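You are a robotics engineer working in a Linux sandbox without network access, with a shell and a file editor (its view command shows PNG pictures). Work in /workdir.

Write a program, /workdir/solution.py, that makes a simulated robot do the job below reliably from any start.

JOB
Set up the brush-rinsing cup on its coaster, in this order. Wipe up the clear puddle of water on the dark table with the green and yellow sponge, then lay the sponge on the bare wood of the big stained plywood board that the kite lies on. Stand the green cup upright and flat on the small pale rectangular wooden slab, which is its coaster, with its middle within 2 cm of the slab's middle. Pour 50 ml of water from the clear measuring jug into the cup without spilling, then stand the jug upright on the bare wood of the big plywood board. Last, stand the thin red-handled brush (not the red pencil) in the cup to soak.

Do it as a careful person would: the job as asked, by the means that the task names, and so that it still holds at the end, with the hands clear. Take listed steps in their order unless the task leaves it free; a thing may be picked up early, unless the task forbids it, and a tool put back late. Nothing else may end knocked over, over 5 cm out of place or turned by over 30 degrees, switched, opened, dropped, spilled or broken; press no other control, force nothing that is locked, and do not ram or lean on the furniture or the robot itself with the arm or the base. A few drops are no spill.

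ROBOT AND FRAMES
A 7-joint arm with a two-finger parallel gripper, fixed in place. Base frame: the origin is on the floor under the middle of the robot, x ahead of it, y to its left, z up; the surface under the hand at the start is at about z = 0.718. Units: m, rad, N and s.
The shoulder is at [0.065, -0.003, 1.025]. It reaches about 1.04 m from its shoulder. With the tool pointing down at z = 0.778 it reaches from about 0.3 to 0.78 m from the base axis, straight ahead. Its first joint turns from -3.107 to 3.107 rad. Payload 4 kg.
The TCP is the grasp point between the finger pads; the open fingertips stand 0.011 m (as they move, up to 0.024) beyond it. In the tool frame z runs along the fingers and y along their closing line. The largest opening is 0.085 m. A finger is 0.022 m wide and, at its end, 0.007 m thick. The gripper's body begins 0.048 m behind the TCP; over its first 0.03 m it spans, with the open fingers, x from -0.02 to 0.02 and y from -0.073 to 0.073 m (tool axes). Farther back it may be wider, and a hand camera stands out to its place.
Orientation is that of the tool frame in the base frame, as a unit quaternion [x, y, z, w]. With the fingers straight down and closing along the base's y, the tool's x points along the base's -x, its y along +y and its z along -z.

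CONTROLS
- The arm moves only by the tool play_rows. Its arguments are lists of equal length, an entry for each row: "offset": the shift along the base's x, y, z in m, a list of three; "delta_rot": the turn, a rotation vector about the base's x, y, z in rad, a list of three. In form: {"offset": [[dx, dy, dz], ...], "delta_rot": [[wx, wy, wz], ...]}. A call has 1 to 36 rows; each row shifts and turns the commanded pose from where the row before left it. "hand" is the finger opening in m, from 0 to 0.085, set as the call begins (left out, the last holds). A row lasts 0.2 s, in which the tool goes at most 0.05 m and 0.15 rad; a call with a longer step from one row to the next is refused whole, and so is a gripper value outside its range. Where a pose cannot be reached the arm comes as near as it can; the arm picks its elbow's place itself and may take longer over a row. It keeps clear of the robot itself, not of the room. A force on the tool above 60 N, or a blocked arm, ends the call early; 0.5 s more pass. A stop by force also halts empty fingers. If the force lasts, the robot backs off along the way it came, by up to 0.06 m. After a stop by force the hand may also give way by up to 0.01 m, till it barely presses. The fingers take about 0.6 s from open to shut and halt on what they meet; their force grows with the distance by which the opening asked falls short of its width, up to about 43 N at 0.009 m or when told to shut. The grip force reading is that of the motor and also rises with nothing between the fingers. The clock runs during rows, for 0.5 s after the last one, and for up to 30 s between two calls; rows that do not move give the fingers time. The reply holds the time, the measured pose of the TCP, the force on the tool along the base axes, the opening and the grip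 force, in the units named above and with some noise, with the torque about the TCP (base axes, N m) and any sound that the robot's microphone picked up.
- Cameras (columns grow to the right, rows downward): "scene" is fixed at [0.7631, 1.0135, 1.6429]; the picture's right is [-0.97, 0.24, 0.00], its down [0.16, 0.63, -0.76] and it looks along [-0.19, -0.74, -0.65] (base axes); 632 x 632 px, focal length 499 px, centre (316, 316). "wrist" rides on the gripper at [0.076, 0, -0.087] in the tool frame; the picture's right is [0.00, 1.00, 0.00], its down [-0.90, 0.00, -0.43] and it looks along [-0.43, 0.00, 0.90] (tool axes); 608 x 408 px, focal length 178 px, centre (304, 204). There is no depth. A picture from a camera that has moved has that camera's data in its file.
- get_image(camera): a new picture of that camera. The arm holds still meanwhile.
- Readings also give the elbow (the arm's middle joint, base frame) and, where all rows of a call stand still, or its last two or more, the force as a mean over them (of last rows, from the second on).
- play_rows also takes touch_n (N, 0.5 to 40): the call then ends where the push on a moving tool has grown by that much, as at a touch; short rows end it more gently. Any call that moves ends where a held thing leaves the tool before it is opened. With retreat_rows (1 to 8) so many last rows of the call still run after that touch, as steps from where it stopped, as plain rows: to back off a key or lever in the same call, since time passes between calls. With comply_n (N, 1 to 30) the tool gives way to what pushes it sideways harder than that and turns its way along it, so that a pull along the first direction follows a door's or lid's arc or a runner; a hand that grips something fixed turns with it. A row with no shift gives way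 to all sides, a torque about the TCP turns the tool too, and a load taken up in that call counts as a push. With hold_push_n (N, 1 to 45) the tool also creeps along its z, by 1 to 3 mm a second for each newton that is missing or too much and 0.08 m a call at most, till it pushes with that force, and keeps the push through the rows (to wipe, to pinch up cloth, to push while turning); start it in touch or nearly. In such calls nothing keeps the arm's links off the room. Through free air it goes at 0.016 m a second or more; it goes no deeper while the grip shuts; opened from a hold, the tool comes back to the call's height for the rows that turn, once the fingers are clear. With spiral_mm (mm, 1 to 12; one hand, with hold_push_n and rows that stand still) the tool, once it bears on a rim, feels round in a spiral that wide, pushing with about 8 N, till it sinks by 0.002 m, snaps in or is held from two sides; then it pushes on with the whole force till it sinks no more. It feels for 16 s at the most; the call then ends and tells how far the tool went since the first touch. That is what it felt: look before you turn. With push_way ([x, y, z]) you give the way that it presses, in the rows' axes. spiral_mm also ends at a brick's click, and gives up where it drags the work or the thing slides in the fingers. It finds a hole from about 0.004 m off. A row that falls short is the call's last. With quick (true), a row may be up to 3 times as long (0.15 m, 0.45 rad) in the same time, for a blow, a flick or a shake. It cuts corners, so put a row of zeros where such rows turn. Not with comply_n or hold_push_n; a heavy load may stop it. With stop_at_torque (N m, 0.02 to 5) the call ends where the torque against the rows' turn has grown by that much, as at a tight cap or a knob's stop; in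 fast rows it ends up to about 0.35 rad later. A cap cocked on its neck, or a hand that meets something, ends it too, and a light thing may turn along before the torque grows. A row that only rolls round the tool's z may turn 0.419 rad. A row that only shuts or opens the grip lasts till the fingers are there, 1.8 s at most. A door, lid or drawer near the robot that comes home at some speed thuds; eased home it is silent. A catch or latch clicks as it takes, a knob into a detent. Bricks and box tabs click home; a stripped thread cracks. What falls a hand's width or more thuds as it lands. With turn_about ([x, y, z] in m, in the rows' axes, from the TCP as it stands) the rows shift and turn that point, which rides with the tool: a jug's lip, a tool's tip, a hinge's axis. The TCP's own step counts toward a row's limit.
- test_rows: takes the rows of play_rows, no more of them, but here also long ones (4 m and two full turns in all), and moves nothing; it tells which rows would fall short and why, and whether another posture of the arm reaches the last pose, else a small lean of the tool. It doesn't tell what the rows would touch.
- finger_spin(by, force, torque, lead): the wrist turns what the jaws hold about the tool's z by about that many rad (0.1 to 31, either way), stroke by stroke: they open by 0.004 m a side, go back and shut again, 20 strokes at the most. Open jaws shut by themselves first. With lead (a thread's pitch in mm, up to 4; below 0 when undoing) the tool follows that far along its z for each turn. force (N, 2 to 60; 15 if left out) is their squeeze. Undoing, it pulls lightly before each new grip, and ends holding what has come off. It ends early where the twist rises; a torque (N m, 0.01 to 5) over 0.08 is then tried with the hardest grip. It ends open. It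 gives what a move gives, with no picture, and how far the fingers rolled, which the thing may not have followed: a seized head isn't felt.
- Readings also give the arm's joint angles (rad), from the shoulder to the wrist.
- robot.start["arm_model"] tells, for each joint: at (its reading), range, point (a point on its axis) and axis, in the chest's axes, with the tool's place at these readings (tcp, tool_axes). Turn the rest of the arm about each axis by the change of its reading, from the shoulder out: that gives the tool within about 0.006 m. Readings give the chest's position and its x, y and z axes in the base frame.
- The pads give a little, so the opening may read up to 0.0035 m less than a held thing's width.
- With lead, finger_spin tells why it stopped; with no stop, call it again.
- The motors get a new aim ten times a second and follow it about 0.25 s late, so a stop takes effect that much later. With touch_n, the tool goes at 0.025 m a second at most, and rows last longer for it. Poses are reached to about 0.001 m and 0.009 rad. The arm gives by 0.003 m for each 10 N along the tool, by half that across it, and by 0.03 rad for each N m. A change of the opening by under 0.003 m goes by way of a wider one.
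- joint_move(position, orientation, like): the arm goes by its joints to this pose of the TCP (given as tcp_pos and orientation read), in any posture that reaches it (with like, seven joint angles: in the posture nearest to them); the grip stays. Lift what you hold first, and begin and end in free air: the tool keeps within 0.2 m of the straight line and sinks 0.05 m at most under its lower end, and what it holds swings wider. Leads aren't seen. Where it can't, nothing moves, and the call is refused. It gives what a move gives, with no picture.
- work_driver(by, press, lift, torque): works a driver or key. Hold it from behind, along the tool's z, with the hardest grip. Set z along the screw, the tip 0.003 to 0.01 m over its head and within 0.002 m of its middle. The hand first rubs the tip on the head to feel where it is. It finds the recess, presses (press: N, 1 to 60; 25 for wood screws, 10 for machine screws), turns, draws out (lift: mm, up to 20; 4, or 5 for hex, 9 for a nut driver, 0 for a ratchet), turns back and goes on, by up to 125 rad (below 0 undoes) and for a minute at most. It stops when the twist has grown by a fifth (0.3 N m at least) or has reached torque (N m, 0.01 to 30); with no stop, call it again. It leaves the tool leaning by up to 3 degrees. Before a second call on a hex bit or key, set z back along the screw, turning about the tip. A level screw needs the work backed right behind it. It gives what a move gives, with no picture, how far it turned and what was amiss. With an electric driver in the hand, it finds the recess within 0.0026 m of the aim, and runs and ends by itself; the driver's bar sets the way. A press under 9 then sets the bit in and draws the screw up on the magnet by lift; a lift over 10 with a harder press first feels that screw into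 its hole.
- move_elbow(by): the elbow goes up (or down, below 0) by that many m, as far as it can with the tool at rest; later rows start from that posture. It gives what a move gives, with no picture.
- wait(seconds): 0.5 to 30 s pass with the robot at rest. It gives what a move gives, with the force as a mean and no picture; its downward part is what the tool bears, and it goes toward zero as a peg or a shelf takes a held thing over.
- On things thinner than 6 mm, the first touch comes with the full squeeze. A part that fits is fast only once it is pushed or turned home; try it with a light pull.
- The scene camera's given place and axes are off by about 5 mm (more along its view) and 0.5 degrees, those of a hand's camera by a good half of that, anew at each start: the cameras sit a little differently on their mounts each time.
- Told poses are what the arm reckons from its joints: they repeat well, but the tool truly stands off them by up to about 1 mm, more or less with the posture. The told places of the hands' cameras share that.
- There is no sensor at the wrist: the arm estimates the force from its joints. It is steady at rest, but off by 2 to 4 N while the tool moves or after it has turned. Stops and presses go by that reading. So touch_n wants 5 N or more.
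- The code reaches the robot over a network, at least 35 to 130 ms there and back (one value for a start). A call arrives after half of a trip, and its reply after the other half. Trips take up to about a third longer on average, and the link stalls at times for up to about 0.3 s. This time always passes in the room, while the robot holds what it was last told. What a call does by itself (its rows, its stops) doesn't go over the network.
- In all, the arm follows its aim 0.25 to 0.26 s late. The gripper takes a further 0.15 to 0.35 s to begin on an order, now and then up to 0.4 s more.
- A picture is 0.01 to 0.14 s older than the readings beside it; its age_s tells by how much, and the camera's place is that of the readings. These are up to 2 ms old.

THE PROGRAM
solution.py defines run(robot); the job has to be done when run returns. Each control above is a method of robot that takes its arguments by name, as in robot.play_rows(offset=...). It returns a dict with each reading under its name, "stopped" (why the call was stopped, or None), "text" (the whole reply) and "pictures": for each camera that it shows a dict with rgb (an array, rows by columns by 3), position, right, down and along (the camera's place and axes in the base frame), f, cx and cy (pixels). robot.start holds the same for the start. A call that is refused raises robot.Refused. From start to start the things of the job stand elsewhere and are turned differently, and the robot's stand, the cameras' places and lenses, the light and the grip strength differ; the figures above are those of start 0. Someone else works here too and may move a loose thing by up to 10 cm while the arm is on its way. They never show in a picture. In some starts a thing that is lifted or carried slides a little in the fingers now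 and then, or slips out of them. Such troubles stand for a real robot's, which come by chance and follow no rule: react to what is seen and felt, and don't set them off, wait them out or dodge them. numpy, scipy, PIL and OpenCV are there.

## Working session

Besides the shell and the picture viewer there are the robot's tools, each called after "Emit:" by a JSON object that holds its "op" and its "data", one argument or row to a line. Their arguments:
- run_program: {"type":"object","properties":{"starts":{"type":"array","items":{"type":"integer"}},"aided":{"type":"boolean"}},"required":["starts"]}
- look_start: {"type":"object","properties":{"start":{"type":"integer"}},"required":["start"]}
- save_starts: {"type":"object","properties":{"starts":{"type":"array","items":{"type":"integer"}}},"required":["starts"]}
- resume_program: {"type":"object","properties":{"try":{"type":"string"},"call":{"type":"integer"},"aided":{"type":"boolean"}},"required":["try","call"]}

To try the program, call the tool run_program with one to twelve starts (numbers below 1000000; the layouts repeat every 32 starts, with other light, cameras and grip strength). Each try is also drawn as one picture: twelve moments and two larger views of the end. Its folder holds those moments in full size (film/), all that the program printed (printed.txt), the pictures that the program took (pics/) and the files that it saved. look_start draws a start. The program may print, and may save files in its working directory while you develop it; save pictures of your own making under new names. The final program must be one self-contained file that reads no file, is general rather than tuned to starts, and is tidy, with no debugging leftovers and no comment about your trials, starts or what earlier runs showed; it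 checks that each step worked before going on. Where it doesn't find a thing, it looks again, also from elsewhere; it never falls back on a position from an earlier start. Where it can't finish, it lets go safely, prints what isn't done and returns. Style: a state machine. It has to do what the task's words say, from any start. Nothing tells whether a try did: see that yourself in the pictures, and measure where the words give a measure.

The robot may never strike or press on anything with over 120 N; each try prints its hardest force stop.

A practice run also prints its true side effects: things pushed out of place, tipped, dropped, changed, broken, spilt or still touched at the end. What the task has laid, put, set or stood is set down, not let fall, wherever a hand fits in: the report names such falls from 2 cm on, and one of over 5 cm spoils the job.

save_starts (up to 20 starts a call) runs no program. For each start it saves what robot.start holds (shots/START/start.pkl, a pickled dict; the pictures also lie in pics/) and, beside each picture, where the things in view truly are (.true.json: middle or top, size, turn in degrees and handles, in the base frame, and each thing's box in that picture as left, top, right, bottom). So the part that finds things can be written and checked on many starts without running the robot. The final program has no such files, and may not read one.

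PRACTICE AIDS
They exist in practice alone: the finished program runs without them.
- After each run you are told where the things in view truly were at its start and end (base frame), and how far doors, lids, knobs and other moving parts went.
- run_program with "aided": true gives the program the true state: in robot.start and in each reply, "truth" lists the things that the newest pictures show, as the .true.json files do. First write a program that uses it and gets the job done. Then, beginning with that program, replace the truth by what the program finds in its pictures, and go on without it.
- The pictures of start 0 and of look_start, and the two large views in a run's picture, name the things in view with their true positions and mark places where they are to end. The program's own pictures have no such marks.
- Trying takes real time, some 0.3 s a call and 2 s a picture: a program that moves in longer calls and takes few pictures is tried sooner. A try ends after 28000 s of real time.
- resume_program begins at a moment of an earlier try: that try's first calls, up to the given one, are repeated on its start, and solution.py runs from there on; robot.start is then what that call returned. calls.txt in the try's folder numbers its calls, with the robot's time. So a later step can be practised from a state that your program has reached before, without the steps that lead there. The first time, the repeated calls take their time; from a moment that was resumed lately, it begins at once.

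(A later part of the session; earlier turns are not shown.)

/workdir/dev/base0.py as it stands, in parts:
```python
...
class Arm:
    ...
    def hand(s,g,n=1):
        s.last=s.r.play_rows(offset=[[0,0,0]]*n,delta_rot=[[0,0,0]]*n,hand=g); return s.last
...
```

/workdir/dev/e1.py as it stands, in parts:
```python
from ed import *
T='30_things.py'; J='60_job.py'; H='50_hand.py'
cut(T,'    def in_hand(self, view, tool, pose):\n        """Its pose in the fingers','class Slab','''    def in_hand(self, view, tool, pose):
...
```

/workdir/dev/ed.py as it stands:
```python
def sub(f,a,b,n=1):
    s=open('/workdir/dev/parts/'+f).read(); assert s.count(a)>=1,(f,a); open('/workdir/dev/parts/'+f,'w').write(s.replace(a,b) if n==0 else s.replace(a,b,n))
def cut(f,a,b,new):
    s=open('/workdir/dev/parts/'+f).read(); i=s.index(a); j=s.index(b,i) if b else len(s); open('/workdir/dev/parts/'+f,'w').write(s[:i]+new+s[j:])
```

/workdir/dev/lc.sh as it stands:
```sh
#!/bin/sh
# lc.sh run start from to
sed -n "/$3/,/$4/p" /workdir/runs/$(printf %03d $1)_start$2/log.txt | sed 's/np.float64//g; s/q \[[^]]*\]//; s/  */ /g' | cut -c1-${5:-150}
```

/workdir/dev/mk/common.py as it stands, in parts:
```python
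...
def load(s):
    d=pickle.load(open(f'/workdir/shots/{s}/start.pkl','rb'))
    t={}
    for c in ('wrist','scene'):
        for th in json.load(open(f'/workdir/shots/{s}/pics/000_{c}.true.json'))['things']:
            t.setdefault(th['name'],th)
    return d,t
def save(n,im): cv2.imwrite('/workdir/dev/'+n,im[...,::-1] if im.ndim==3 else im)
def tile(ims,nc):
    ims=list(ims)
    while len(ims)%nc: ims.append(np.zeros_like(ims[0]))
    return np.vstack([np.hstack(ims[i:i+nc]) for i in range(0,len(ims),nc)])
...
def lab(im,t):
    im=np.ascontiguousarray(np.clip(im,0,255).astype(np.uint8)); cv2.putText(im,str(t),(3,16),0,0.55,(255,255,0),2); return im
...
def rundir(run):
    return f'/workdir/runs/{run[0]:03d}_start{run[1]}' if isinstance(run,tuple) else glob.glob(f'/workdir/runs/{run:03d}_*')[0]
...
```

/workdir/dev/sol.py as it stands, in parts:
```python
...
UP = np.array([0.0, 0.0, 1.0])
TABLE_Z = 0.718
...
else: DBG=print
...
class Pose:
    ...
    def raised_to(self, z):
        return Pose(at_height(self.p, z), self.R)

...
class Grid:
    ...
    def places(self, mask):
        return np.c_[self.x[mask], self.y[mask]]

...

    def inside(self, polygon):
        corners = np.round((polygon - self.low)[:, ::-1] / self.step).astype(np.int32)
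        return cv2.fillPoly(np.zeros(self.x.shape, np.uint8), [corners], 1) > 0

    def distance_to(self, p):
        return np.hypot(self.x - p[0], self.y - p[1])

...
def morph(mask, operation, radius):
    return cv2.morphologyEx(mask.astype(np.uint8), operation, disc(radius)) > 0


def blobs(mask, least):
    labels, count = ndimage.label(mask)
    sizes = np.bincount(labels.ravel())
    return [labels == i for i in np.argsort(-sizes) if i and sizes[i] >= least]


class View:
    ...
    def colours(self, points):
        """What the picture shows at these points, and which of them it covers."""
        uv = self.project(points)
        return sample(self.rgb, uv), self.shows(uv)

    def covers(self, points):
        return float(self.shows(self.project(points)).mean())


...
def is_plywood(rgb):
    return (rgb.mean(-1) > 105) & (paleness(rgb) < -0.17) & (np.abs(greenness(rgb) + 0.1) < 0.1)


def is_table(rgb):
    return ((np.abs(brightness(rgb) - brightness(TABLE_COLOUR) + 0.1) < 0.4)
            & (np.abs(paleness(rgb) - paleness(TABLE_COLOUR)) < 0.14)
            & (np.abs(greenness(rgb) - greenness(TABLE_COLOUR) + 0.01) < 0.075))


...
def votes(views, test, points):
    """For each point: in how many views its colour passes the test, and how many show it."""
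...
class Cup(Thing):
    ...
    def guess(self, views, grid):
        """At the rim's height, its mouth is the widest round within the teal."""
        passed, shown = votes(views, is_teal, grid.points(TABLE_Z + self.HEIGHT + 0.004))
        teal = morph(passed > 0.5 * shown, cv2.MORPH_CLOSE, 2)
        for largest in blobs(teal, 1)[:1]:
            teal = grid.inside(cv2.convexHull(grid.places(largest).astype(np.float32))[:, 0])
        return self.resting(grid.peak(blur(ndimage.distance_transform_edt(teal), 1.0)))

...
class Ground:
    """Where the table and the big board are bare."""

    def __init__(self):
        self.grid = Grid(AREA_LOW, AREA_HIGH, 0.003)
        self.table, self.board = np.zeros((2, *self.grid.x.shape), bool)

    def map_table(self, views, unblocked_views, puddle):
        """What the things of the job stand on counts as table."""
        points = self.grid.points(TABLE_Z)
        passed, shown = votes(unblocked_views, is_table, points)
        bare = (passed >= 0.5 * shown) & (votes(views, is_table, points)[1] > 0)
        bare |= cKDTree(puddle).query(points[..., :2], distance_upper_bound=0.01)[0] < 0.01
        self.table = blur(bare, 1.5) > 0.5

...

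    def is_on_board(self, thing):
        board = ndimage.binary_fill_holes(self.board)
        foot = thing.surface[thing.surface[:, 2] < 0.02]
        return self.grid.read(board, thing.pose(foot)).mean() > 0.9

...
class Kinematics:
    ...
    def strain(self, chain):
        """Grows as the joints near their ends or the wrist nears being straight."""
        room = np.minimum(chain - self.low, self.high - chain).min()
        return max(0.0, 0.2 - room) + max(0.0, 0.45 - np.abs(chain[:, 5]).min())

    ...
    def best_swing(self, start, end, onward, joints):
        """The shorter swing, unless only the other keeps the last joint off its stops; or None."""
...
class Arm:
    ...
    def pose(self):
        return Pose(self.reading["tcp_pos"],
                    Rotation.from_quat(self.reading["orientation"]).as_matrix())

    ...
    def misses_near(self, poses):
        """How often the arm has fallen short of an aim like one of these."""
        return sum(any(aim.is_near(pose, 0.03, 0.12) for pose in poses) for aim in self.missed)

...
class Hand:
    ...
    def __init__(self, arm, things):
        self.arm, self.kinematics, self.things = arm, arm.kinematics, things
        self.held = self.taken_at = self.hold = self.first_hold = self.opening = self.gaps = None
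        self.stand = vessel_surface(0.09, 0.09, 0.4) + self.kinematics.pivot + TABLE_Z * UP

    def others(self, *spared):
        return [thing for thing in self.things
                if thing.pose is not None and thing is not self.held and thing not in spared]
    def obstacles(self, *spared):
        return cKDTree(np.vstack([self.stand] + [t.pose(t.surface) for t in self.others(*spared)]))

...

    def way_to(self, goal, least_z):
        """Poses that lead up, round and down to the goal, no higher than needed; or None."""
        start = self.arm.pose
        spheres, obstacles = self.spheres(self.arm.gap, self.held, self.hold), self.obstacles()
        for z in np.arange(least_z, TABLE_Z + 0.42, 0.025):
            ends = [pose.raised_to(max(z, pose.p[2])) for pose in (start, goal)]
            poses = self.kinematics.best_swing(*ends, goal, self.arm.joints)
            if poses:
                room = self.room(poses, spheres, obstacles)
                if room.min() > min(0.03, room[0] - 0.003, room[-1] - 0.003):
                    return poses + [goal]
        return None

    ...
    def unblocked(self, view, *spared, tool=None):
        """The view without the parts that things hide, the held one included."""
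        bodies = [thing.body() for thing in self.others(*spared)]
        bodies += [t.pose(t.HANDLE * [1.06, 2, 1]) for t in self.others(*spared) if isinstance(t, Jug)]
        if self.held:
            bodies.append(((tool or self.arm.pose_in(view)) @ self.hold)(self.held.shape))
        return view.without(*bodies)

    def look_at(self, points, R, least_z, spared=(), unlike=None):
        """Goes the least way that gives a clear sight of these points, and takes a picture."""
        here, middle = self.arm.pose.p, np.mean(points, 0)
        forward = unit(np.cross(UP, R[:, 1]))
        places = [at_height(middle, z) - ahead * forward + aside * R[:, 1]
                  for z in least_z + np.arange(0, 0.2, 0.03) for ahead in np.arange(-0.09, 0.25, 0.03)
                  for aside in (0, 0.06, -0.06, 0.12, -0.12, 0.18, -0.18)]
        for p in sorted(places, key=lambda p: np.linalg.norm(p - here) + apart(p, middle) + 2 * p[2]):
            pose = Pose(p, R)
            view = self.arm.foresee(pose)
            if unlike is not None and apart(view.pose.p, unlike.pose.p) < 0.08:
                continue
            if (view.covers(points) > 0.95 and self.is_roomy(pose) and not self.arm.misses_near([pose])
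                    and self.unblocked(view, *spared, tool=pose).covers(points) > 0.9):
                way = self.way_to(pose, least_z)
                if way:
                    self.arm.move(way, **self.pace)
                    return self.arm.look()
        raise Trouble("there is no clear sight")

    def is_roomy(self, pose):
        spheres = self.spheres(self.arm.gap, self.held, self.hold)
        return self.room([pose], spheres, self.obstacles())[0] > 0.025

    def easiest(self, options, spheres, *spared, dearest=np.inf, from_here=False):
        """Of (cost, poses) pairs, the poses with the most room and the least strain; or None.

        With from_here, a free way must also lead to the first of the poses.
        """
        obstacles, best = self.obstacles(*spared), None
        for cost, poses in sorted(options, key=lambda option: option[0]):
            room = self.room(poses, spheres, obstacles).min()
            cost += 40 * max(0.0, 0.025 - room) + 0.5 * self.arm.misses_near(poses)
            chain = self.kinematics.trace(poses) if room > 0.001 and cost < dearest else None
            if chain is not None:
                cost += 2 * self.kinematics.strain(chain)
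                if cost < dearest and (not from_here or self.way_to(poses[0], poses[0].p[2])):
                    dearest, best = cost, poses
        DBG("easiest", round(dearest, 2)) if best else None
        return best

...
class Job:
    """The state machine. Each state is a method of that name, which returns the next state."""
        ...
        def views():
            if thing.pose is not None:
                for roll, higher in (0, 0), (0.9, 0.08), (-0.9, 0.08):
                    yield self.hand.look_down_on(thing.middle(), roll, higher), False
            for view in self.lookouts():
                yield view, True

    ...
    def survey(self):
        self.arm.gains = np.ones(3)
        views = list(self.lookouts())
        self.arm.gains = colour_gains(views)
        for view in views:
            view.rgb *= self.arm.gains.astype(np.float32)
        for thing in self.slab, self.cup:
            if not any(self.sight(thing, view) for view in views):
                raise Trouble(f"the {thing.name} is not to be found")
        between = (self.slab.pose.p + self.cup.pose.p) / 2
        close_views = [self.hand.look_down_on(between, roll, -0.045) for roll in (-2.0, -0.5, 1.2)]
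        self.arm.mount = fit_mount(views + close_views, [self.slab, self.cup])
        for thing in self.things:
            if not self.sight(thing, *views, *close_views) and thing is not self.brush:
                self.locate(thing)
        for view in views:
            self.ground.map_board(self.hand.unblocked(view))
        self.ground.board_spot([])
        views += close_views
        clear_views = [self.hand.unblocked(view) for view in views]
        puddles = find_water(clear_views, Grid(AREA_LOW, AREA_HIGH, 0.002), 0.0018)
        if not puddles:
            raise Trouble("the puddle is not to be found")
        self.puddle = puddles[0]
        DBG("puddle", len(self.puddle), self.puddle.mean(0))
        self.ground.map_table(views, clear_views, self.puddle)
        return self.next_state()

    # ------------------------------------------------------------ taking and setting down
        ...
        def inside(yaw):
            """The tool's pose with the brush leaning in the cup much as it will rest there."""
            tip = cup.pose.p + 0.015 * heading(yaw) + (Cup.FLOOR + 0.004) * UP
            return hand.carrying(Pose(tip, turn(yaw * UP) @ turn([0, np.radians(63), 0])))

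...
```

View /workdir/runs/023_start47/film.png

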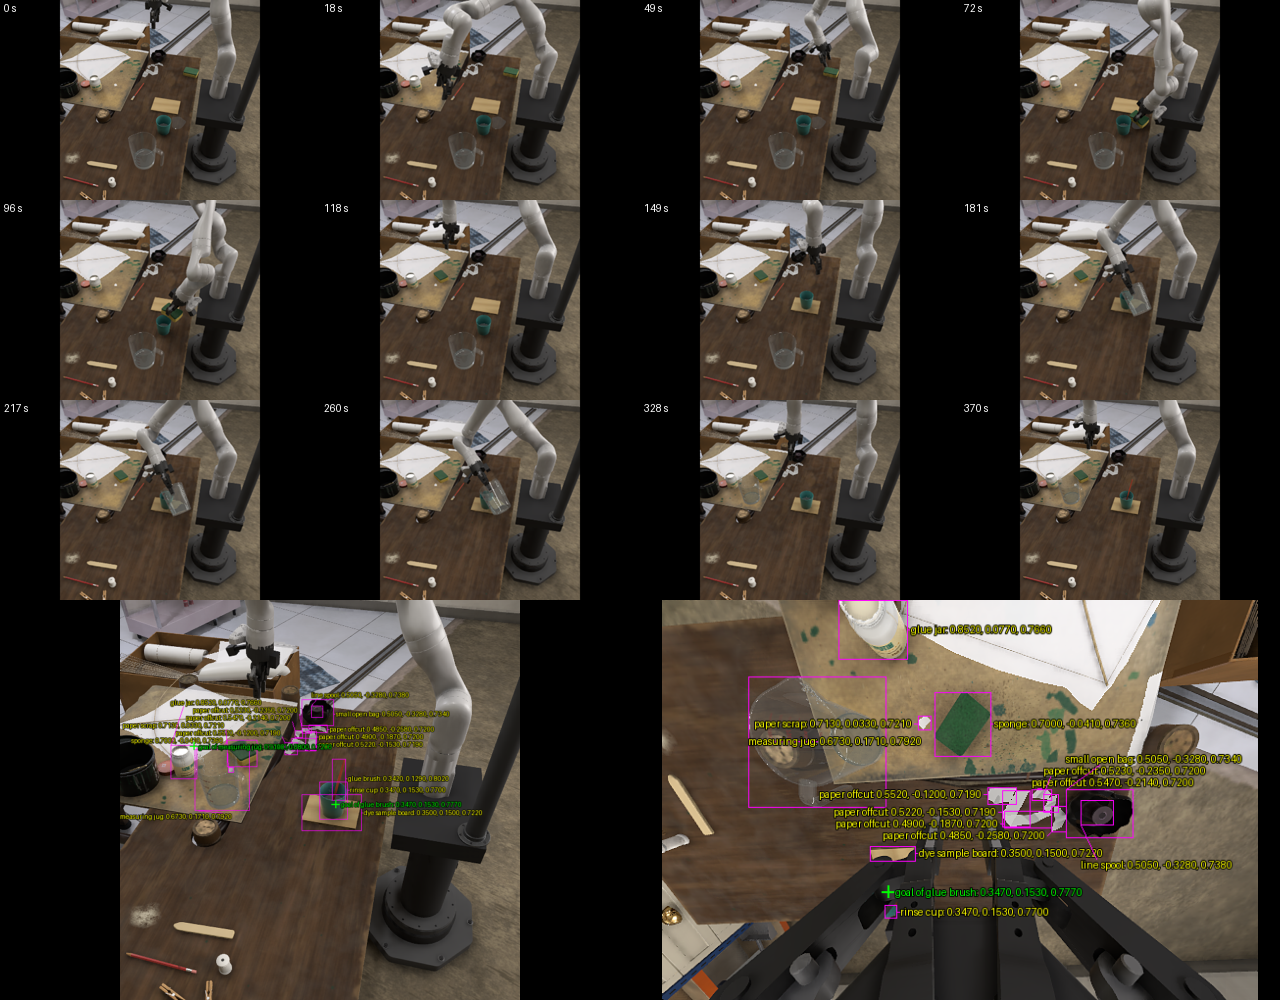

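```bash
cd /workdir/dev; sed -n 1,60p common.py; ./lc.sh 23 47 "== LAY_SPONGE" "== TAKE_CUP"; ls ../runs/023_start47/pics | head -5; ls ../runs/023_start47/film
```

```text
import pickle, json, numpy as np, cv2
def load(s):
    d=pickle.load(open(f'/workdir/shots/{s}/start.pkl','rb'))
    t={}
    for c in ('wrist','scene'):
        for th in json.load(open(f'/workdir/shots/{s}/pics/000_{c}.true.json'))['things']:
            t.setdefault(th['name'],th)
    return d,t
def save(n,im): cv2.imwrite('/workdir/dev/'+n,im[...,::-1] if im.ndim==3 else im)
def tile(ims,nc):
    ims=list(ims)
    while len(ims)%nc: ims.append(np.zeros_like(ims[0]))
    return np.vstack([np.hstack(ims[i:i+nc]) for i in range(0,len(ims),nc)])
import glob,os
def pics(run,cam=None):
    out=[]
    d=rundir(run)
    for f in sorted(glob.glob(d+'/pics/*.png')):
        if cam and cam not in os.path.basename(f): continue
        p=json.load(open(f[:-4]+'.json'))
        for k in ('position','right','down','along'): p[k]=np.array(p[k])
        p['rgb']=cv2.imread(f)[...,::-1].copy(); p['name']=os.path.basename(f)[:-4]
        out.append(p)
    return out
def views(run):
    import sol
    d=rundir(run)
    meta=json.load(open(d+'/picmeta.json')); P=pics(run); P=P[len(P)-len(meta):]
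    m=np.array(meta[-1]['mount']); out=[]
    for p,x in zip(P,meta):
        v=sol.View(p,m,np.array(meta[-1].get('gains',1.0)),x['gap']) if 'wrist' in p['name'] else sol.View(p)
        v.tool=sol.Pose(x['p'],x['R']); v.gap=x['gap']; v.wrist='wrist' in p['name']; out.append(v)
    return out
def lab(im,t):
    im=np.ascontiguousarray(np.clip(im,0,255).astype(np.uint8)); cv2.putText(im,str(t),(3,16),0,0.55,(255,255,0),2); return im
def sheet(run,idx,nc=3,sc=1.0,crop=None):
    V=views(run); ims=[]
    for i in idx:
        im=V[i].rgb
        if im.shape[0]!=408: im=cv2.copyMakeBorder(cv2.resize(im,(408,408)),0,0,100,100,0)
        if crop: im=im[crop[1]:crop[3],crop[0]:crop[2]]
        ims.append(lab(cv2.resize(im,None,fx=sc,fy=sc,interpolation=cv2.INTER_CUBIC if sc>1 else cv2.INTER_AREA),i))
    save('a.png',tile(ims,nc))
def overlay(v,outs,size=440,pad=12,t=''):
    uv=np.vstack([o[0] for o in outs]); lo=np.maximum(uv.min(0)-pad,0); hi=np.minimum(uv.max(0)+pad,v.rgb.shape[1::-1]); s=size/(hi-lo).max()
    im=cv2.warpAffine(v.rgb,np.array([[s,0,-s*lo[0]],[0,s,-s*lo[1]]]),(size,size),flags=cv2.INTER_CUBIC); im=lab(im*1.25,t)
    for o,c in zip(outs,[(255,0,0),(255,255,0),(255,0,255),(0,0,255)]*3):
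        for p in (o[0] if len(o)<3 else o[0][o[2]]): cv2.circle(im,tuple(np.round((p-lo)*s*16).astype(int).tolist()),14,c,-1,cv2.LINE_AA,4)
    return im

def rundir(run):
    return f'/workdir/runs/{run[0]:03d}_start{run[1]}' if isinstance(run,tuple) else glob.glob(f'/workdir/runs/{run:03d}_*')[0]
S7=[0,3,5,7,9,13,15,17,23,26,28]
def setup(s,run=7):
    import sol
    d,t=load(s); P=pics((run,s),'wrist'); g=sol.colour_gains([sol.View(p,gap=.085) for p in P]); V=[sol.View(p,None,g,0.085) for p in P]
    slab=sol.Slab(); cup=sol.Cup(slab); D=sol.DBG; sol.DBG=lambda *a:0
    for th in (slab,cup): th.pose=th.search(V)
    sol.fit_mount(V,[slab,cup])
    for th in (slab,cup): th.pose=th.search(V)
== LAY_SPONGE 96.3
easiest 0.03
 . 46 102.3 [0.776, 0.0486, 0.796] F [0.1, 1.4, -0.6] g 0.0492 4.3 
 pic 17
sponge in hand [0.0, -0.0, 0.0] [0.0, 0.0, 0.0] 
easiest 0.02
 . 48 104.9 [0.6977, -0.0455, 0.7782] F [1.2, 1.3, -0.2] g 0.0492 4.2 
 . 49 107.7 [0.6993, -0.0453, 0.7524] F [-1.4, -1.1, 2.4] g 0.0496 5.5 {'touch_n': 6} {'stopped in row 11': "toucht"}
touch -0.0005
 . 50 108.5 [0.6985, -0.0454, 0.7529] F [-0.3, -1.2, 1.8] g 0.0496 5.5 
 . 51 109.9 [0.6983, -0.0451, 0.7523] F [-1.5, -0.3, -0.5] g 0.0852 0.0 {'hand': 0.085} 
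 . 52 112.2 [0.6759, -0.0266, 0.8223] F [-1.1, -1.3, -1.1] g 0.0852 0.2 
 . 53 117.6 [0.6109, -0.0402, 0.9981] F [-0.8, 0.7, -1.2] g 0.0852 0.1 
 pic 18
jug (0.0, [0.3798, 0.5217, 0.718], (-13.5), True) (0.0, [0.3844, 0.5156, 0.718], (140.0), False)
sponge ((1.0), [0.6977, -0.0404, 0.718], (140.3), True) ((1.0), [0.6977, -0.0404, 0.718], (-39.7), True)
brush 0.0 0.134 [ 0.5268 -0.0604 0.7215]
brush 1.0 0.134 [0.5644 0.1458 0.7215]
best of [1.0]
sponge ((1.0), [0.6977, -0.0404, 0.718], (140.3), True) ((1.0), [0.6977, -0.0404, 0.718], (-39.7), True)
== TAKE_CUP 117.6
000_scene.json
000_scene.png
000_wrist.json
000_wrist.png
003_wrist.json
00_0s.png
01_18s.png
02_49s.png
03_72s.png
04_96s.png
05_118s.png
06_149s.png
07_181s.png
08_217s.png
09_260s.png
10_328s.png
11_370s.png
```

```bash
cd /workdir/dev; cat > e.py <<'EOF'
from ed import *
sub('30_things.py','''    """Where the table and the big board are bare."""
''','''    """Where the table and the big board are bare, and where other things stand on them."""
''')
sub('30_things.py','''        self.table, self.board = np.zeros((2, *self.grid.x.shape), bool)
''','''        self.table, self.board = np.zeros((2, *self.grid.x.shape), bool)
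        self.clutter = cKDTree(np.empty((0, 3)))
''')
sub('30_things.py','''    def is_on_board''','''    def map_clutter(self, unblocked_views):
        """What covers the wood may rise as far as no view shows bare wood behind it."""
        bare = morph(self.table | self.board, cv2.MORPH_OPEN, 5)
        wide = self.grid.places(np.any(blobs(bare, 0.03 / self.grid.step ** 2), 0))
        top = self.grid.inside(cv2.convexHull(wide.astype(np.float32))[:, 0])
        covered = morph(top, cv2.MORPH_ERODE, 5) | morph(self.board, cv2.MORPH_DILATE, 50)
        covered &= ~self.table & ~self.board
        layers = []
        for height in np.arange(0.02, 0.15, 0.012):
            points = self.grid.points(TABLE_Z + height)
            passed, shown = votes(unblocked_views, lambda c: is_table(c) | is_plywood(c), points)
            covered &= morph(passed < 0.2 * shown, cv2.MORPH_OPEN, 2)
            layers.append(points[::3, ::3][covered[::3, ::3]])
        self.clutter = cKDTree(np.vstack(layers))

    def is_on_board''')
sub('60_job.py','''        self.ground.map_table(views, clear_views, self.puddle)
''','''        self.ground.map_table(views, clear_views, self.puddle)
        self.ground.map_clutter(clear_views)
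''')
EOF
python e.py; sh build.sh
cat > sv.py <<'EOF'
from common import *
import sol,time,sys
from sol import *
sol.DBG=lambda *a:0
class R:
    def __init__(s,d): s.start=d
def surveyed(run,st):
    d,t=load(st%32); j=Job(R(d)); V=views((run,st))[:8]; g=np.array(json.load(open(rundir((run,st))+'/picmeta.json'))[-1]['gains'])
    for v in V: v.pose=v.told
    for v in V[:5]: v.rgb/=g.astype(np.float32)
    j.lookouts=lambda:iter(V[:5]); it=iter(V[5:]); j.hand.look_down_on=lambda *a:next(it)
    j.survey(); j.V=V; return j
def draw(j,t=''):
    G=j.ground.grid; P=G.points(TABLE_Z); acc=np.zeros(P.shape); w=np.zeros(P.shape[:2])+1e-9
    for v in j.V:
        c,s=v.colours(P); k=s/(G.distance_to(v.pose.p)+.05)**6; acc+=c*k[...,None]; w+=k
    im=(acc/w[...,None]).clip(0,255).astype(np.uint8); im2=(im*.5).astype(np.uint8)
    for p in j.ground.clutter.data:
        c=np.round((p[:2]-G.low)/G.step).astype(int)
        im2[c[0]:c[0]+3,c[1]:c[1]+3]=cv2.applyColorMap(np.uint8([[(p[2]-TABLE_Z)/.15*255]]),cv2.COLORMAP_JET)[0,0,::-1]
    return lab(np.hstack([im[::-1,::-1],im2[::-1,::-1]]),t)
if __name__=='__main__':
    save('a.png',tile([draw(surveyed(*a),a) for a in eval(sys.argv[1])],2))
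EOF
time python sv.py "[(23,47),(23,34),(23,41),(22,36),(22,37),(22,39)]"
```

```text
real	1m45.934s
user	1m43.189s
sys	0m1.888s
```

View /workdir/dev/a.png

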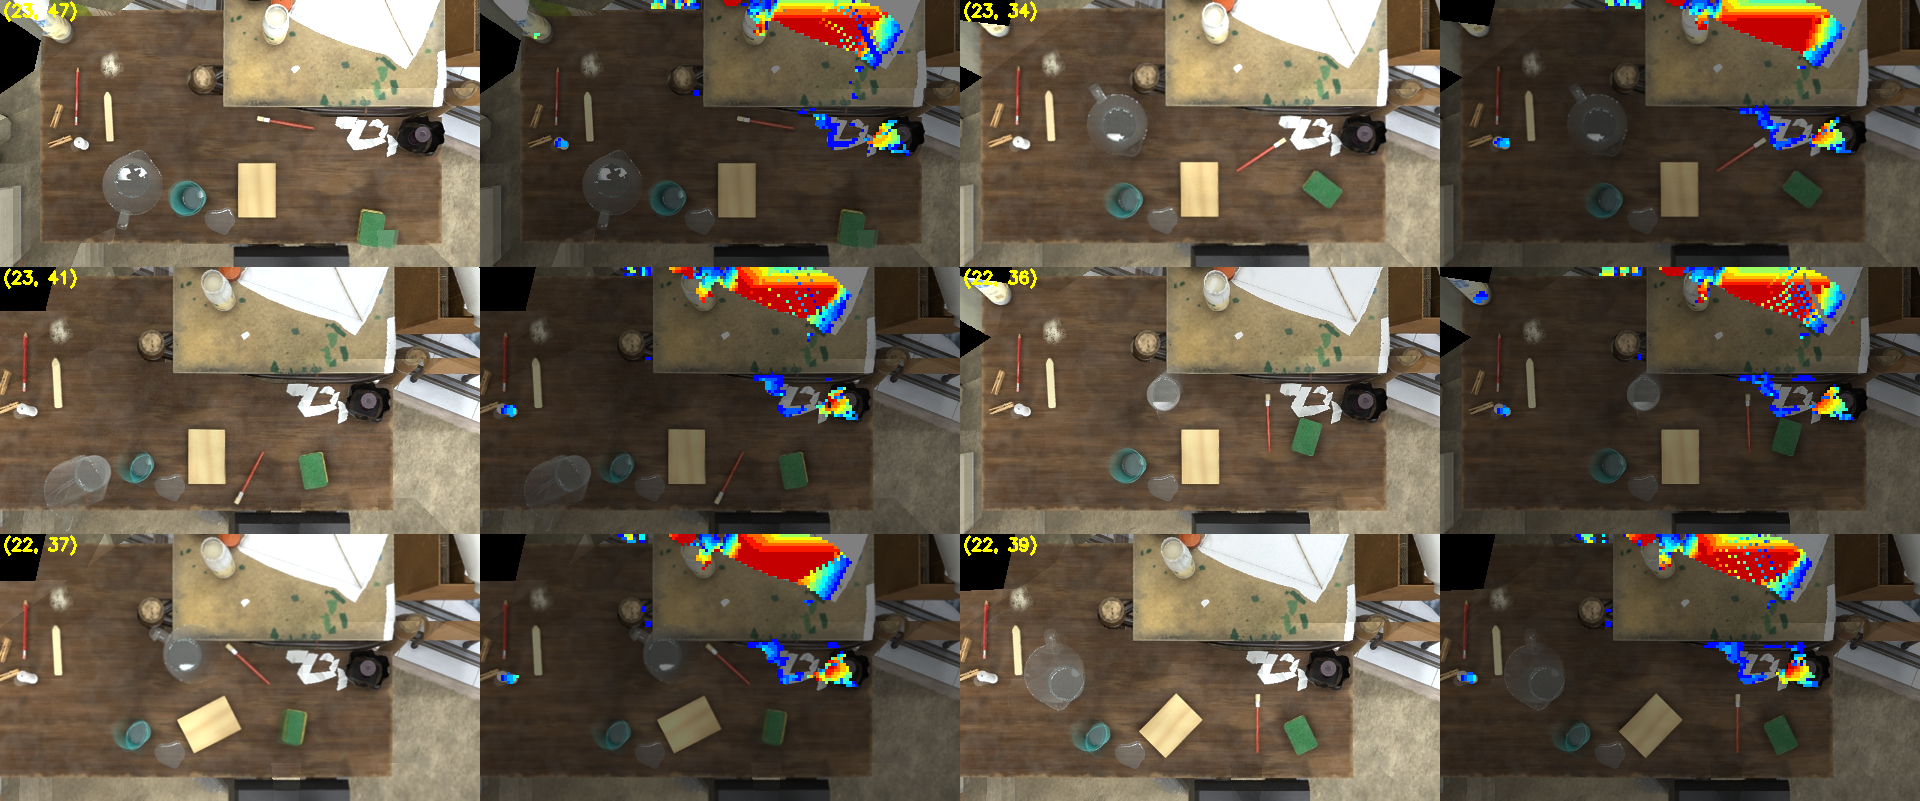

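```bash
cd /workdir/dev; cat > sv2.py <<'EOF'
from sv import *
import multiprocessing as mp
def f(a):
    j=surveyed(*a); cv=[j.hand.unblocked(v) for v in j.V]
    pickle.dump((j.V,cv,j.ground,j.things,j.puddle),open(f'/tmp/sv_{a[0]}_{a[1]}.pkl','wb'))
mp.Pool(2).map(f,[(23,s) for s in (34,41,42,43,44,47)]+[(22,s) for s in (35,36,37,38,39,40)]+[(19,s) for s in (27,29,30,31,32,33)]+[(18,s) for s in (14,18,21,22,24,25)])
EOF
time python sv2.py
cat > sv3.py <<'EOF'
from sv import *
ims=[]
for f in sorted(glob.glob('/tmp/sv_*.pkl'))[::2]:
    V,cv,g,things,pud=pickle.load(open(f,'rb'))
    G=g.grid; P=G.points(TABLE_Z); acc=np.zeros(P.shape); w=np.zeros(P.shape[:2])+1e-9
    for v in V:
        c,s=v.colours(P); k=s/(G.distance_to(v.pose.p)+.05)**6; acc+=c*k[...,None]; w+=k
    im=(acc/w[...,None]).clip(0,255)
    m=~(g.table|g.board); im[m]=im[m]*.5+[0,0,127]
    ims.append(lab(im[::-1,::-1],f[8:-4]))
save('a.png',tile(ims,3))
EOF
python sv3.py
```

```text
real	1m7.039s
user	2m4.384s
sys	0m4.072s
```

View /workdir/dev/a.png

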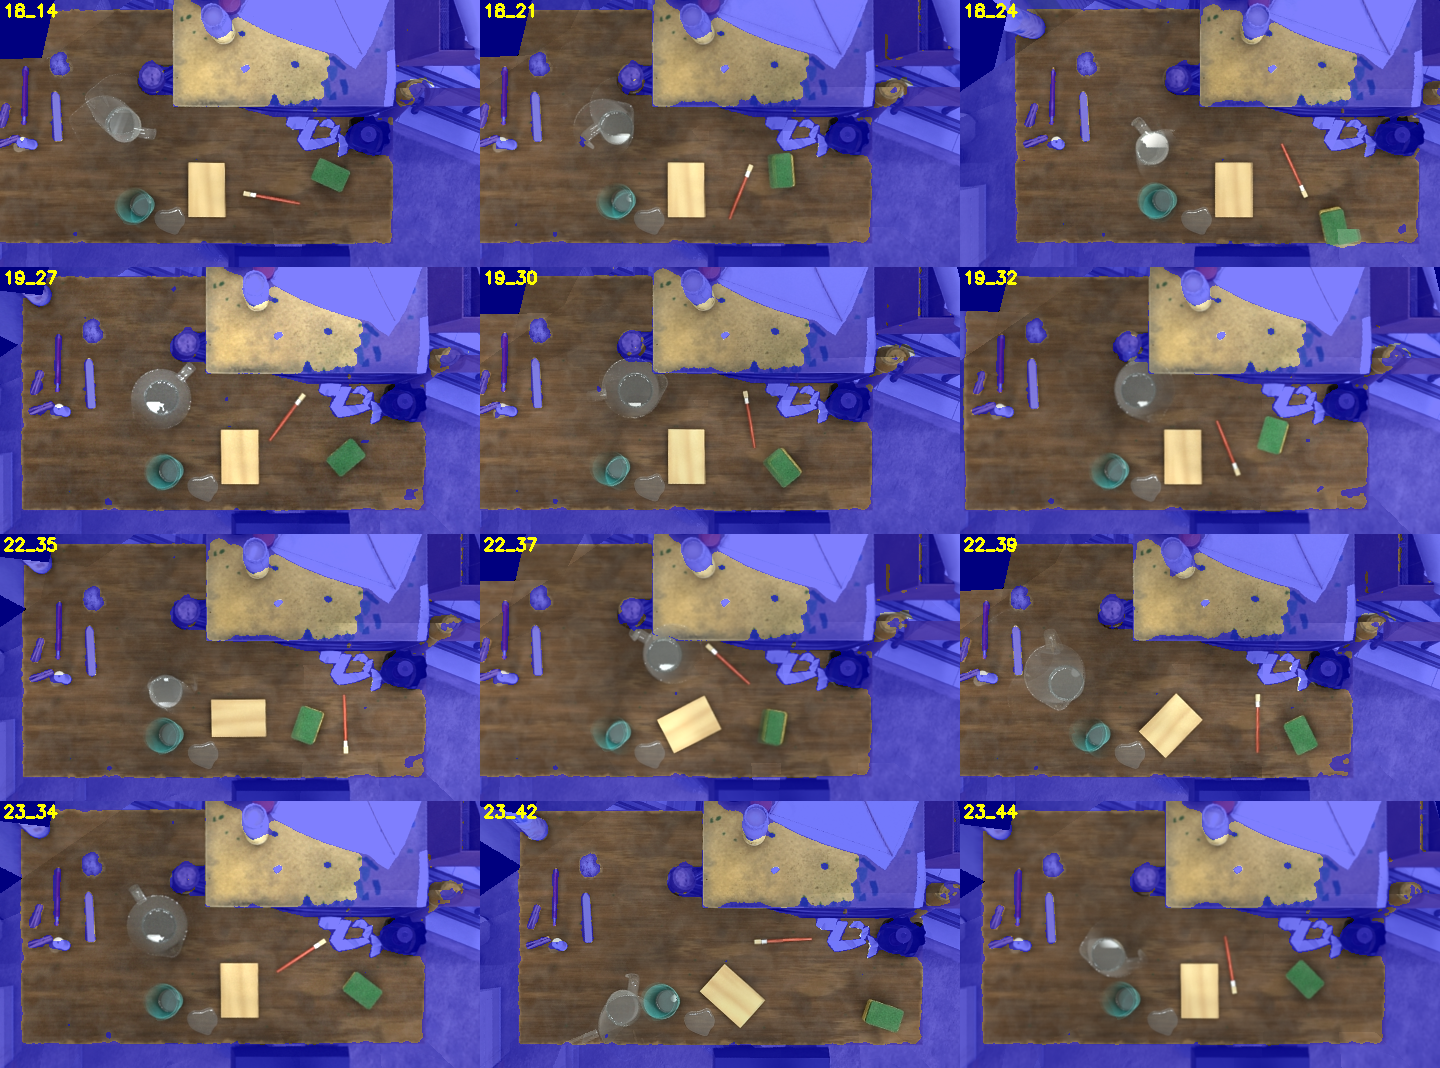

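```bash
cd /workdir/dev; cat > e.py <<'EOF'
from ed import *
cut('30_things.py','    def map_clutter','    def is_on_board','''    def clutter(self):
        """Points where other things may be: what covers the wood may be twice as high as wide."""
        grid, bare = self.grid, self.table | self.board
        wood = np.any([self.board, *blobs(morph(self.table, cv2.MORPH_OPEN, 5), 1)[:1]], 0)
        depth = ndimage.distance_transform_edt(grid.hull(wood) & ~bare) * grid.step
        layers = []
        for height in np.arange(0.015, 0.13, 0.015):
            radius = max(0.02, height / 4)
            taken = morph(depth > radius, cv2.MORPH_DILATE, (radius + 0.02) / grid.step)
            layers.append(grid.points(TABLE_Z + height)[::4, ::4][taken[::4, ::4]])
        return np.vstack(layers)

''')
sub('30_things.py','''        self.clutter = cKDTree(np.empty((0, 3)))
''','')
sub('30_things.py',', and where other things stand on them."""','."""')
cut('20_camera.py','    def inside','    def distance_to','''    def hull(self, mask):
        corners = cv2.convexHull(cv2.findNonZero(mask.astype(np.uint8)))
        return cv2.fillPoly(np.zeros(self.x.shape, np.uint8), [corners], 1) > 0

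''')
sub('30_things.py','grid.inside(cv2.convexHull(grid.places(largest).astype(np.float32))[:, 0])','grid.hull(largest)')
sub('60_job.py','self.ground.map_clutter(clear_views)','self.hand.clutter = cKDTree(self.ground.clutter())')
sub('50_hand.py','''+ TABLE_Z * UP

''','''+ TABLE_Z * UP
        self.clutter = cKDTree(np.empty((0, 3)))

''')
cut('50_hand.py','    def way_to','    def go','''    def rooms(self, poses):
        """The room of the hand and its load: from the things of the job, and from all else."""
        spheres = self.spheres(self.arm.gap, self.held, self.hold)
        return [self.room(poses, spheres, obstacles) for obstacles in (self.obstacles(), self.clutter)]

    def way_to(self, goal, least_z):
        """Poses that lead up, round and down to the goal, no higher than needed; or None."""
        for z in np.arange(least_z, TABLE_Z + 0.42, 0.025):
            ends = [pose.raised_to(max(z, pose.p[2])) for pose in (self.arm.pose, goal)]
            poses = self.kinematics.best_swing(*ends, goal, self.arm.joints)
            if poses and all(room.min() > min(0.03, room[0] - 0.003, room[-1] - 0.003)
                             for room in self.rooms(poses)):
                return poses + [goal]
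        return None

''')
cut('50_hand.py','    def is_roomy','    def easiest','')
sub('50_hand.py','''            if (view.covers(points) > 0.95 and self.is_roomy(pose) and not self.arm.misses_near([pose])
''','''            if (view.covers(points) > 0.95 and np.min(self.rooms([pose])) > 0.025
                    and not self.arm.misses_near([pose])
''')
sub('50_hand.py','''                cost += 2 * self.kinematics.strain(chain)
''','''                cost += (2 * self.kinematics.strain(chain)
                         + 5 * max(0.0, 0.02 - self.room(poses, spheres, self.clutter).min()))
''')
EOF
python e.py; sh build.sh; grep -n "\.inside(" sol.py
cat > sv3.py <<'EOF'
from sv import *
ims=[]
for f in sorted(glob.glob('/tmp/sv_*.pkl')):
    V,cv,g,things,pud=pickle.load(open(f,'rb'))
    G=g.grid; P=G.points(TABLE_Z); acc=np.zeros(P.shape); w=np.zeros(P.shape[:2])+1e-9
    for v in V:
        c,s=v.colours(P); k=s/(G.distance_to(v.pose.p)+.05)**6; acc+=c*k[...,None]; w+=k
    im=(acc/w[...,None]).clip(0,255); C=g.clutter()
    for p in C:
        c=np.round((p[:2]-G.low)/G.step).astype(int)
        im[c[0]:c[0]+3,c[1]:c[1]+3]=cv2.applyColorMap(np.uint8([[(p[2]-TABLE_Z)/.13*255]]),cv2.COLORMAP_JET)[0,0,::-1]
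    ims.append(lab(cv2.resize(im[::-1,::-1],None,fx=.7,fy=.7,interpolation=cv2.INTER_AREA),f[8:-4]))
    if '23_34' in f: np.save('clutter.npy',C-[0,-.03,0])
save('a.png',tile(ims,4))
EOF
python sv3.py
```

```text
Traceback (most recent call last):
  File "/workdir/dev/sv3.py", line 8, in <module>
    im=(acc/w[...,None]).clip(0,255); C=g.clutter()
                                        ~~~~~~~~~^^
TypeError: 'scipy.spatial._ckdtree.cKDTree' object is not callable
```

View /workdir/dev/a.png

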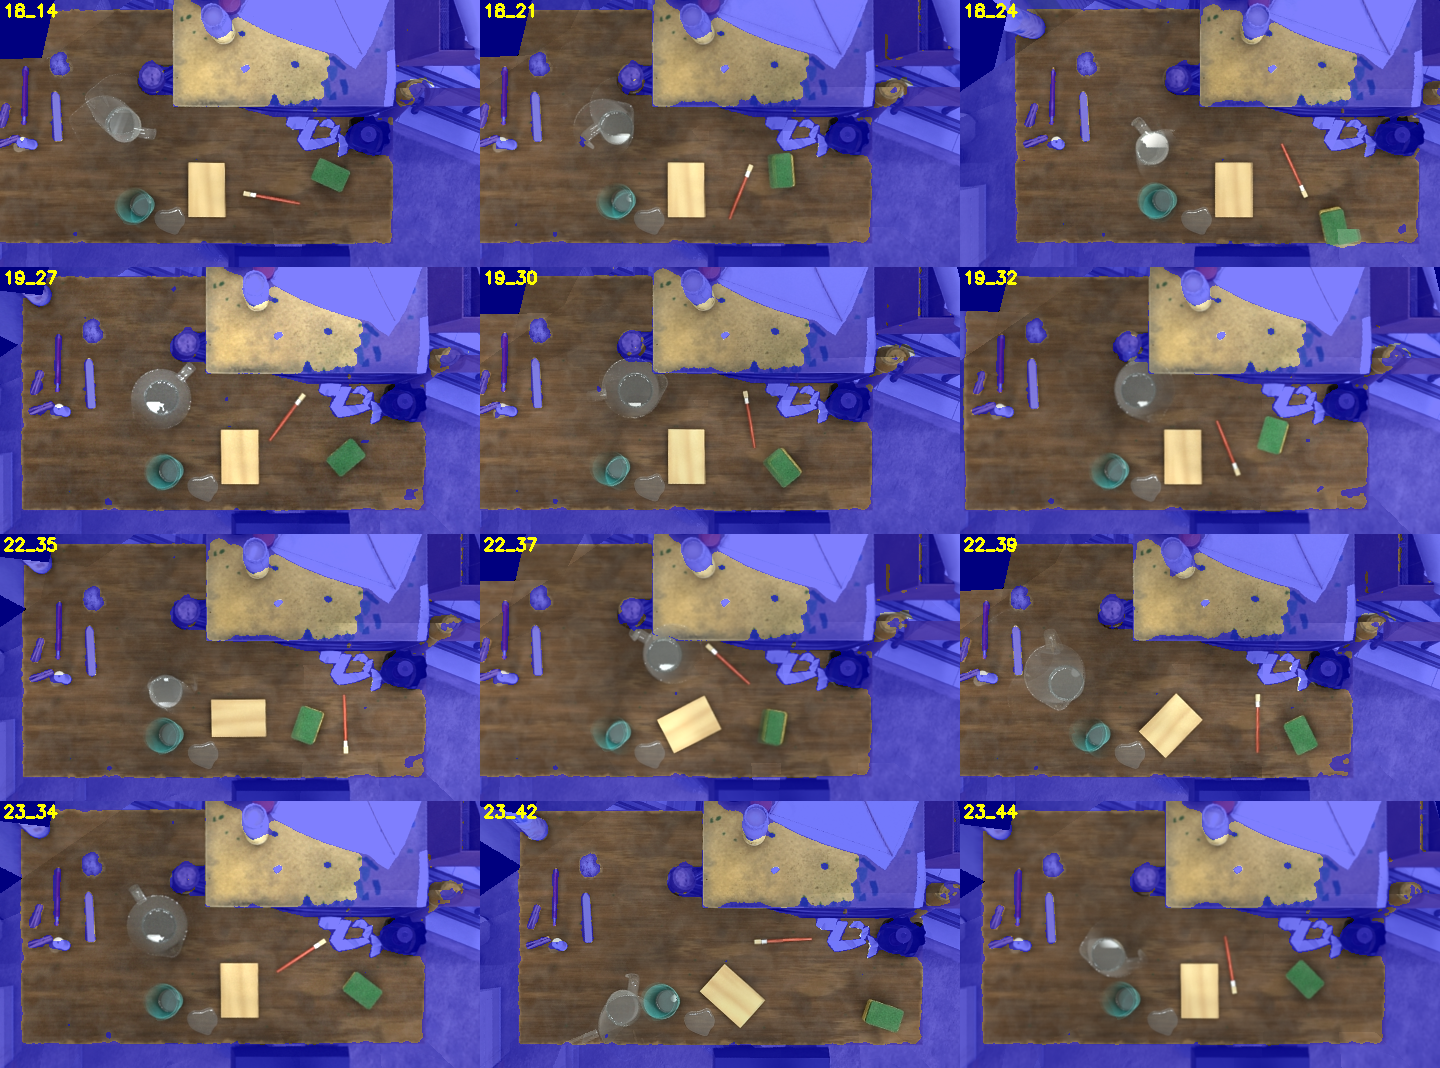

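```bash
cd /workdir/dev; sed -i 's/C=g.clutter()/C=Ground.clutter(g)/' sv3.py; python sv3.py && echo ok
```

```text
ok
```

View /workdir/dev/a.png

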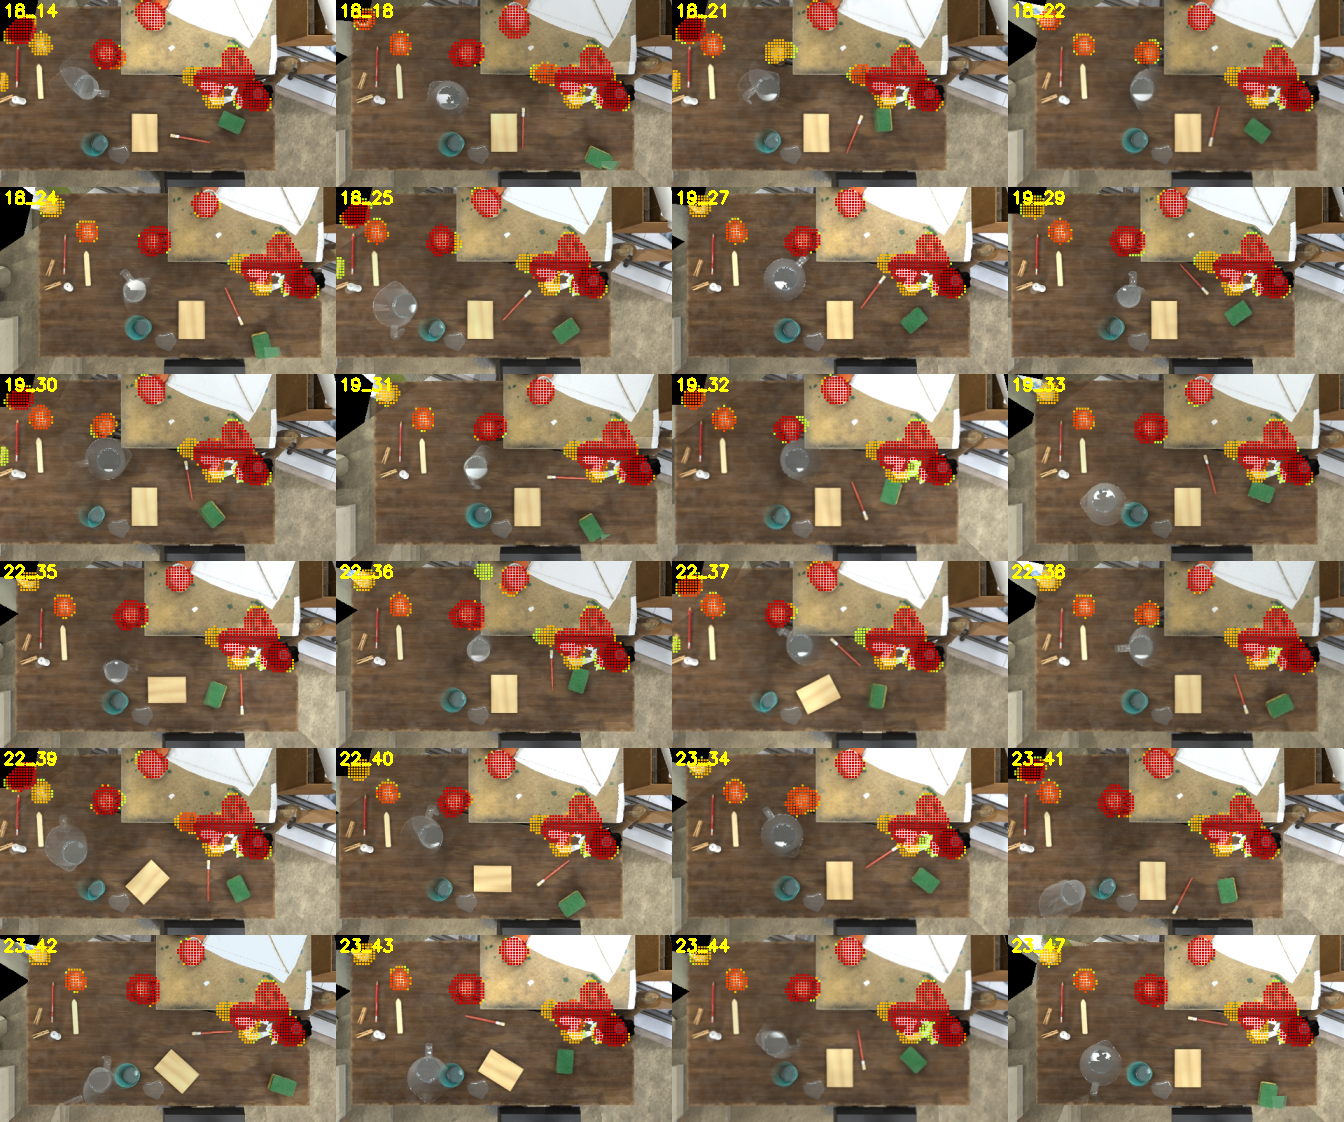

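```bash
cd /workdir/runs/023_start47; ls; sed -n 95,110p calls.txt | cut -c1-220; sed -n '/== POUR/,/== STAND_JUG/p' log.txt | cut -c1-150 | sed -n 14,42p
```

```text
calls.txt
film
film.png
log.txt
picmeta.json
pics
printed.txt
solution.py
95 176.1 s get_image
96 181.0 s play_rows
97 181.1 s get_image
98 185.9 s play_rows
99 189.4 s wait
100 192.4 s play_rows
101 194.0 s wait
102 198.2 s play_rows
103 199.7 s wait
104 199.8 s get_image
105 204.6 s play_rows
106 204.7 s get_image
107 209.9 s play_rows
108 213.5 s wait
109 216.7 s play_rows
110 218.2 s wait
slab (np.float64(0.62), [0.3492, 0.1495, 0.718], np.float64(0.1), True) (np.float64(0.62), [0.3492, 0.1495, 0.718], np.float64(0.1), True)
cup off centre 0.006157941889019385
level [[0.8886, 0.0231], [0.9512, 0.0231], [0.9687, 0.0231]]
CONTENT 63.8 poured 0.0 after None
     . 96 181.0 [0.3092, 0.2424, 0.9372] F [2.1, -0.4, -4.0] g 0.0043 20.9 q [0.2, 0.6, 0.2, 1.9, -0.8, 1.4, 0.6]  
   pic 34
cup unmoved 0.72 0.32 1.2
     . 98 185.9 [0.3255, 0.2254, 0.9354] F [3.1, -0.4, -3.6] g 0.0043 20.5 q [0.1, 0.8, 0.1, 1.8, -0.8, 1.6, 0.7]  
     . 99 189.4 [0.3253, 0.2255, 0.9357] F [3.0, -0.6, -3.2] g 0.0043 20.9 q [0.1, 0.8, 0.1, 1.8, -0.8, 1.6, 0.7] wait 
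     . 100 192.4 [0.3089, 0.2427, 0.9384] F [2.7, -0.7, -3.2] g 0.0043 20.3 q [0.2, 0.6, 0.2, 1.9, -0.8, 1.4, 0.6]  
     . 101 194.0 [0.3092, 0.2424, 0.9379] F [2.5, -0.6, -3.3] g 0.0043 21.0 q [0.2, 0.6, 0.2, 1.9, -0.8, 1.4, 0.6] wait 
     . 102 198.2 [0.2659, 0.2947, 0.9708] F [1.8, -0.4, -3.4] g 0.0043 20.7 q [0.8, 0.2, 0.2, 1.9, -0.4, 1.1, -0.2]  
     . 103 199.7 [0.266, 0.2947, 0.9705] F [1.4, 0.0, -3.6] g 0.0043 20.5 q [0.8, 0.2, 0.2, 1.9, -0.4, 1.1, -0.2] wait 
   pic 35
best of [1.23]
jug in hand [0.0, -0.0, 4.0] [0.0, -0.0, 0.0] 
cup (np.float64(0.78), [0.346, 0.1552, 0.727], np.float64(-0.1), True) (np.float64(0.79), [0.346, 0.1552, 0.727], np.float64(0.0), True)
slab (np.float64(0.62), [0.349, 0.1498, 0.718], np.float64(0.1), True) (np.float64(0.62), [0.349, 0.1498, 0.718], np.float64(0.1), True)
cup off centre 0.006120278259458024
level [[0.9124, 0.0272], [0.9275, 0.0273], [0.9925, 0.0272]]
CONTENT 77.6 poured 13.8 after 70.0
     . 105 204.6 [0.3094, 0.2437, 0.9384] F [2.1, 0.6, -2.8] g 0.0043 20.6 q [0.3, 0.6, 0.2, 1.9, -0.8, 1.4, 0.6]  
   pic 36
cup unmoved 0.66 0.32 1.3
     . 107 209.9 [0.3252, 0.2225, 0.9369] F [2.6, -0.8, -2.0] g 0.0043 20.4 q [0.1, 0.8, 0.1, 1.8, -0.8, 1.6, 0.7]  
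     . 108 213.5 [0.3252, 0.2227, 0.9365] F [2.4, -1.1, -1.5] g 0.0043 20.5 q [0.1, 0.8, 0.1, 1.8, -0.8, 1.6, 0.7] wait 
     . 109 216.7 [0.31, 0.2433, 0.938] F [2.0, -0.6, -3.4] g 0.0043 20.6 q [0.3, 0.6, 0.2, 1.9, -0.8, 1.5, 0.6]  
     . 110 218.2 [0.31, 0.2433, 0.938] F [1.9, -0.4, -3.2] g 0.0043 20.4 q [0.3, 0.6, 0.2, 1.9, -0.8, 1.5, 0.6] wait 
     . 111 222.4 [0.265, 0.2954, 0.9709] F [0.9, 0.0, -3.0] g 0.0043 20.1 q [0.8, 0.2, 0.2, 1.9, -0.4, 1.1, -0.2]  
```

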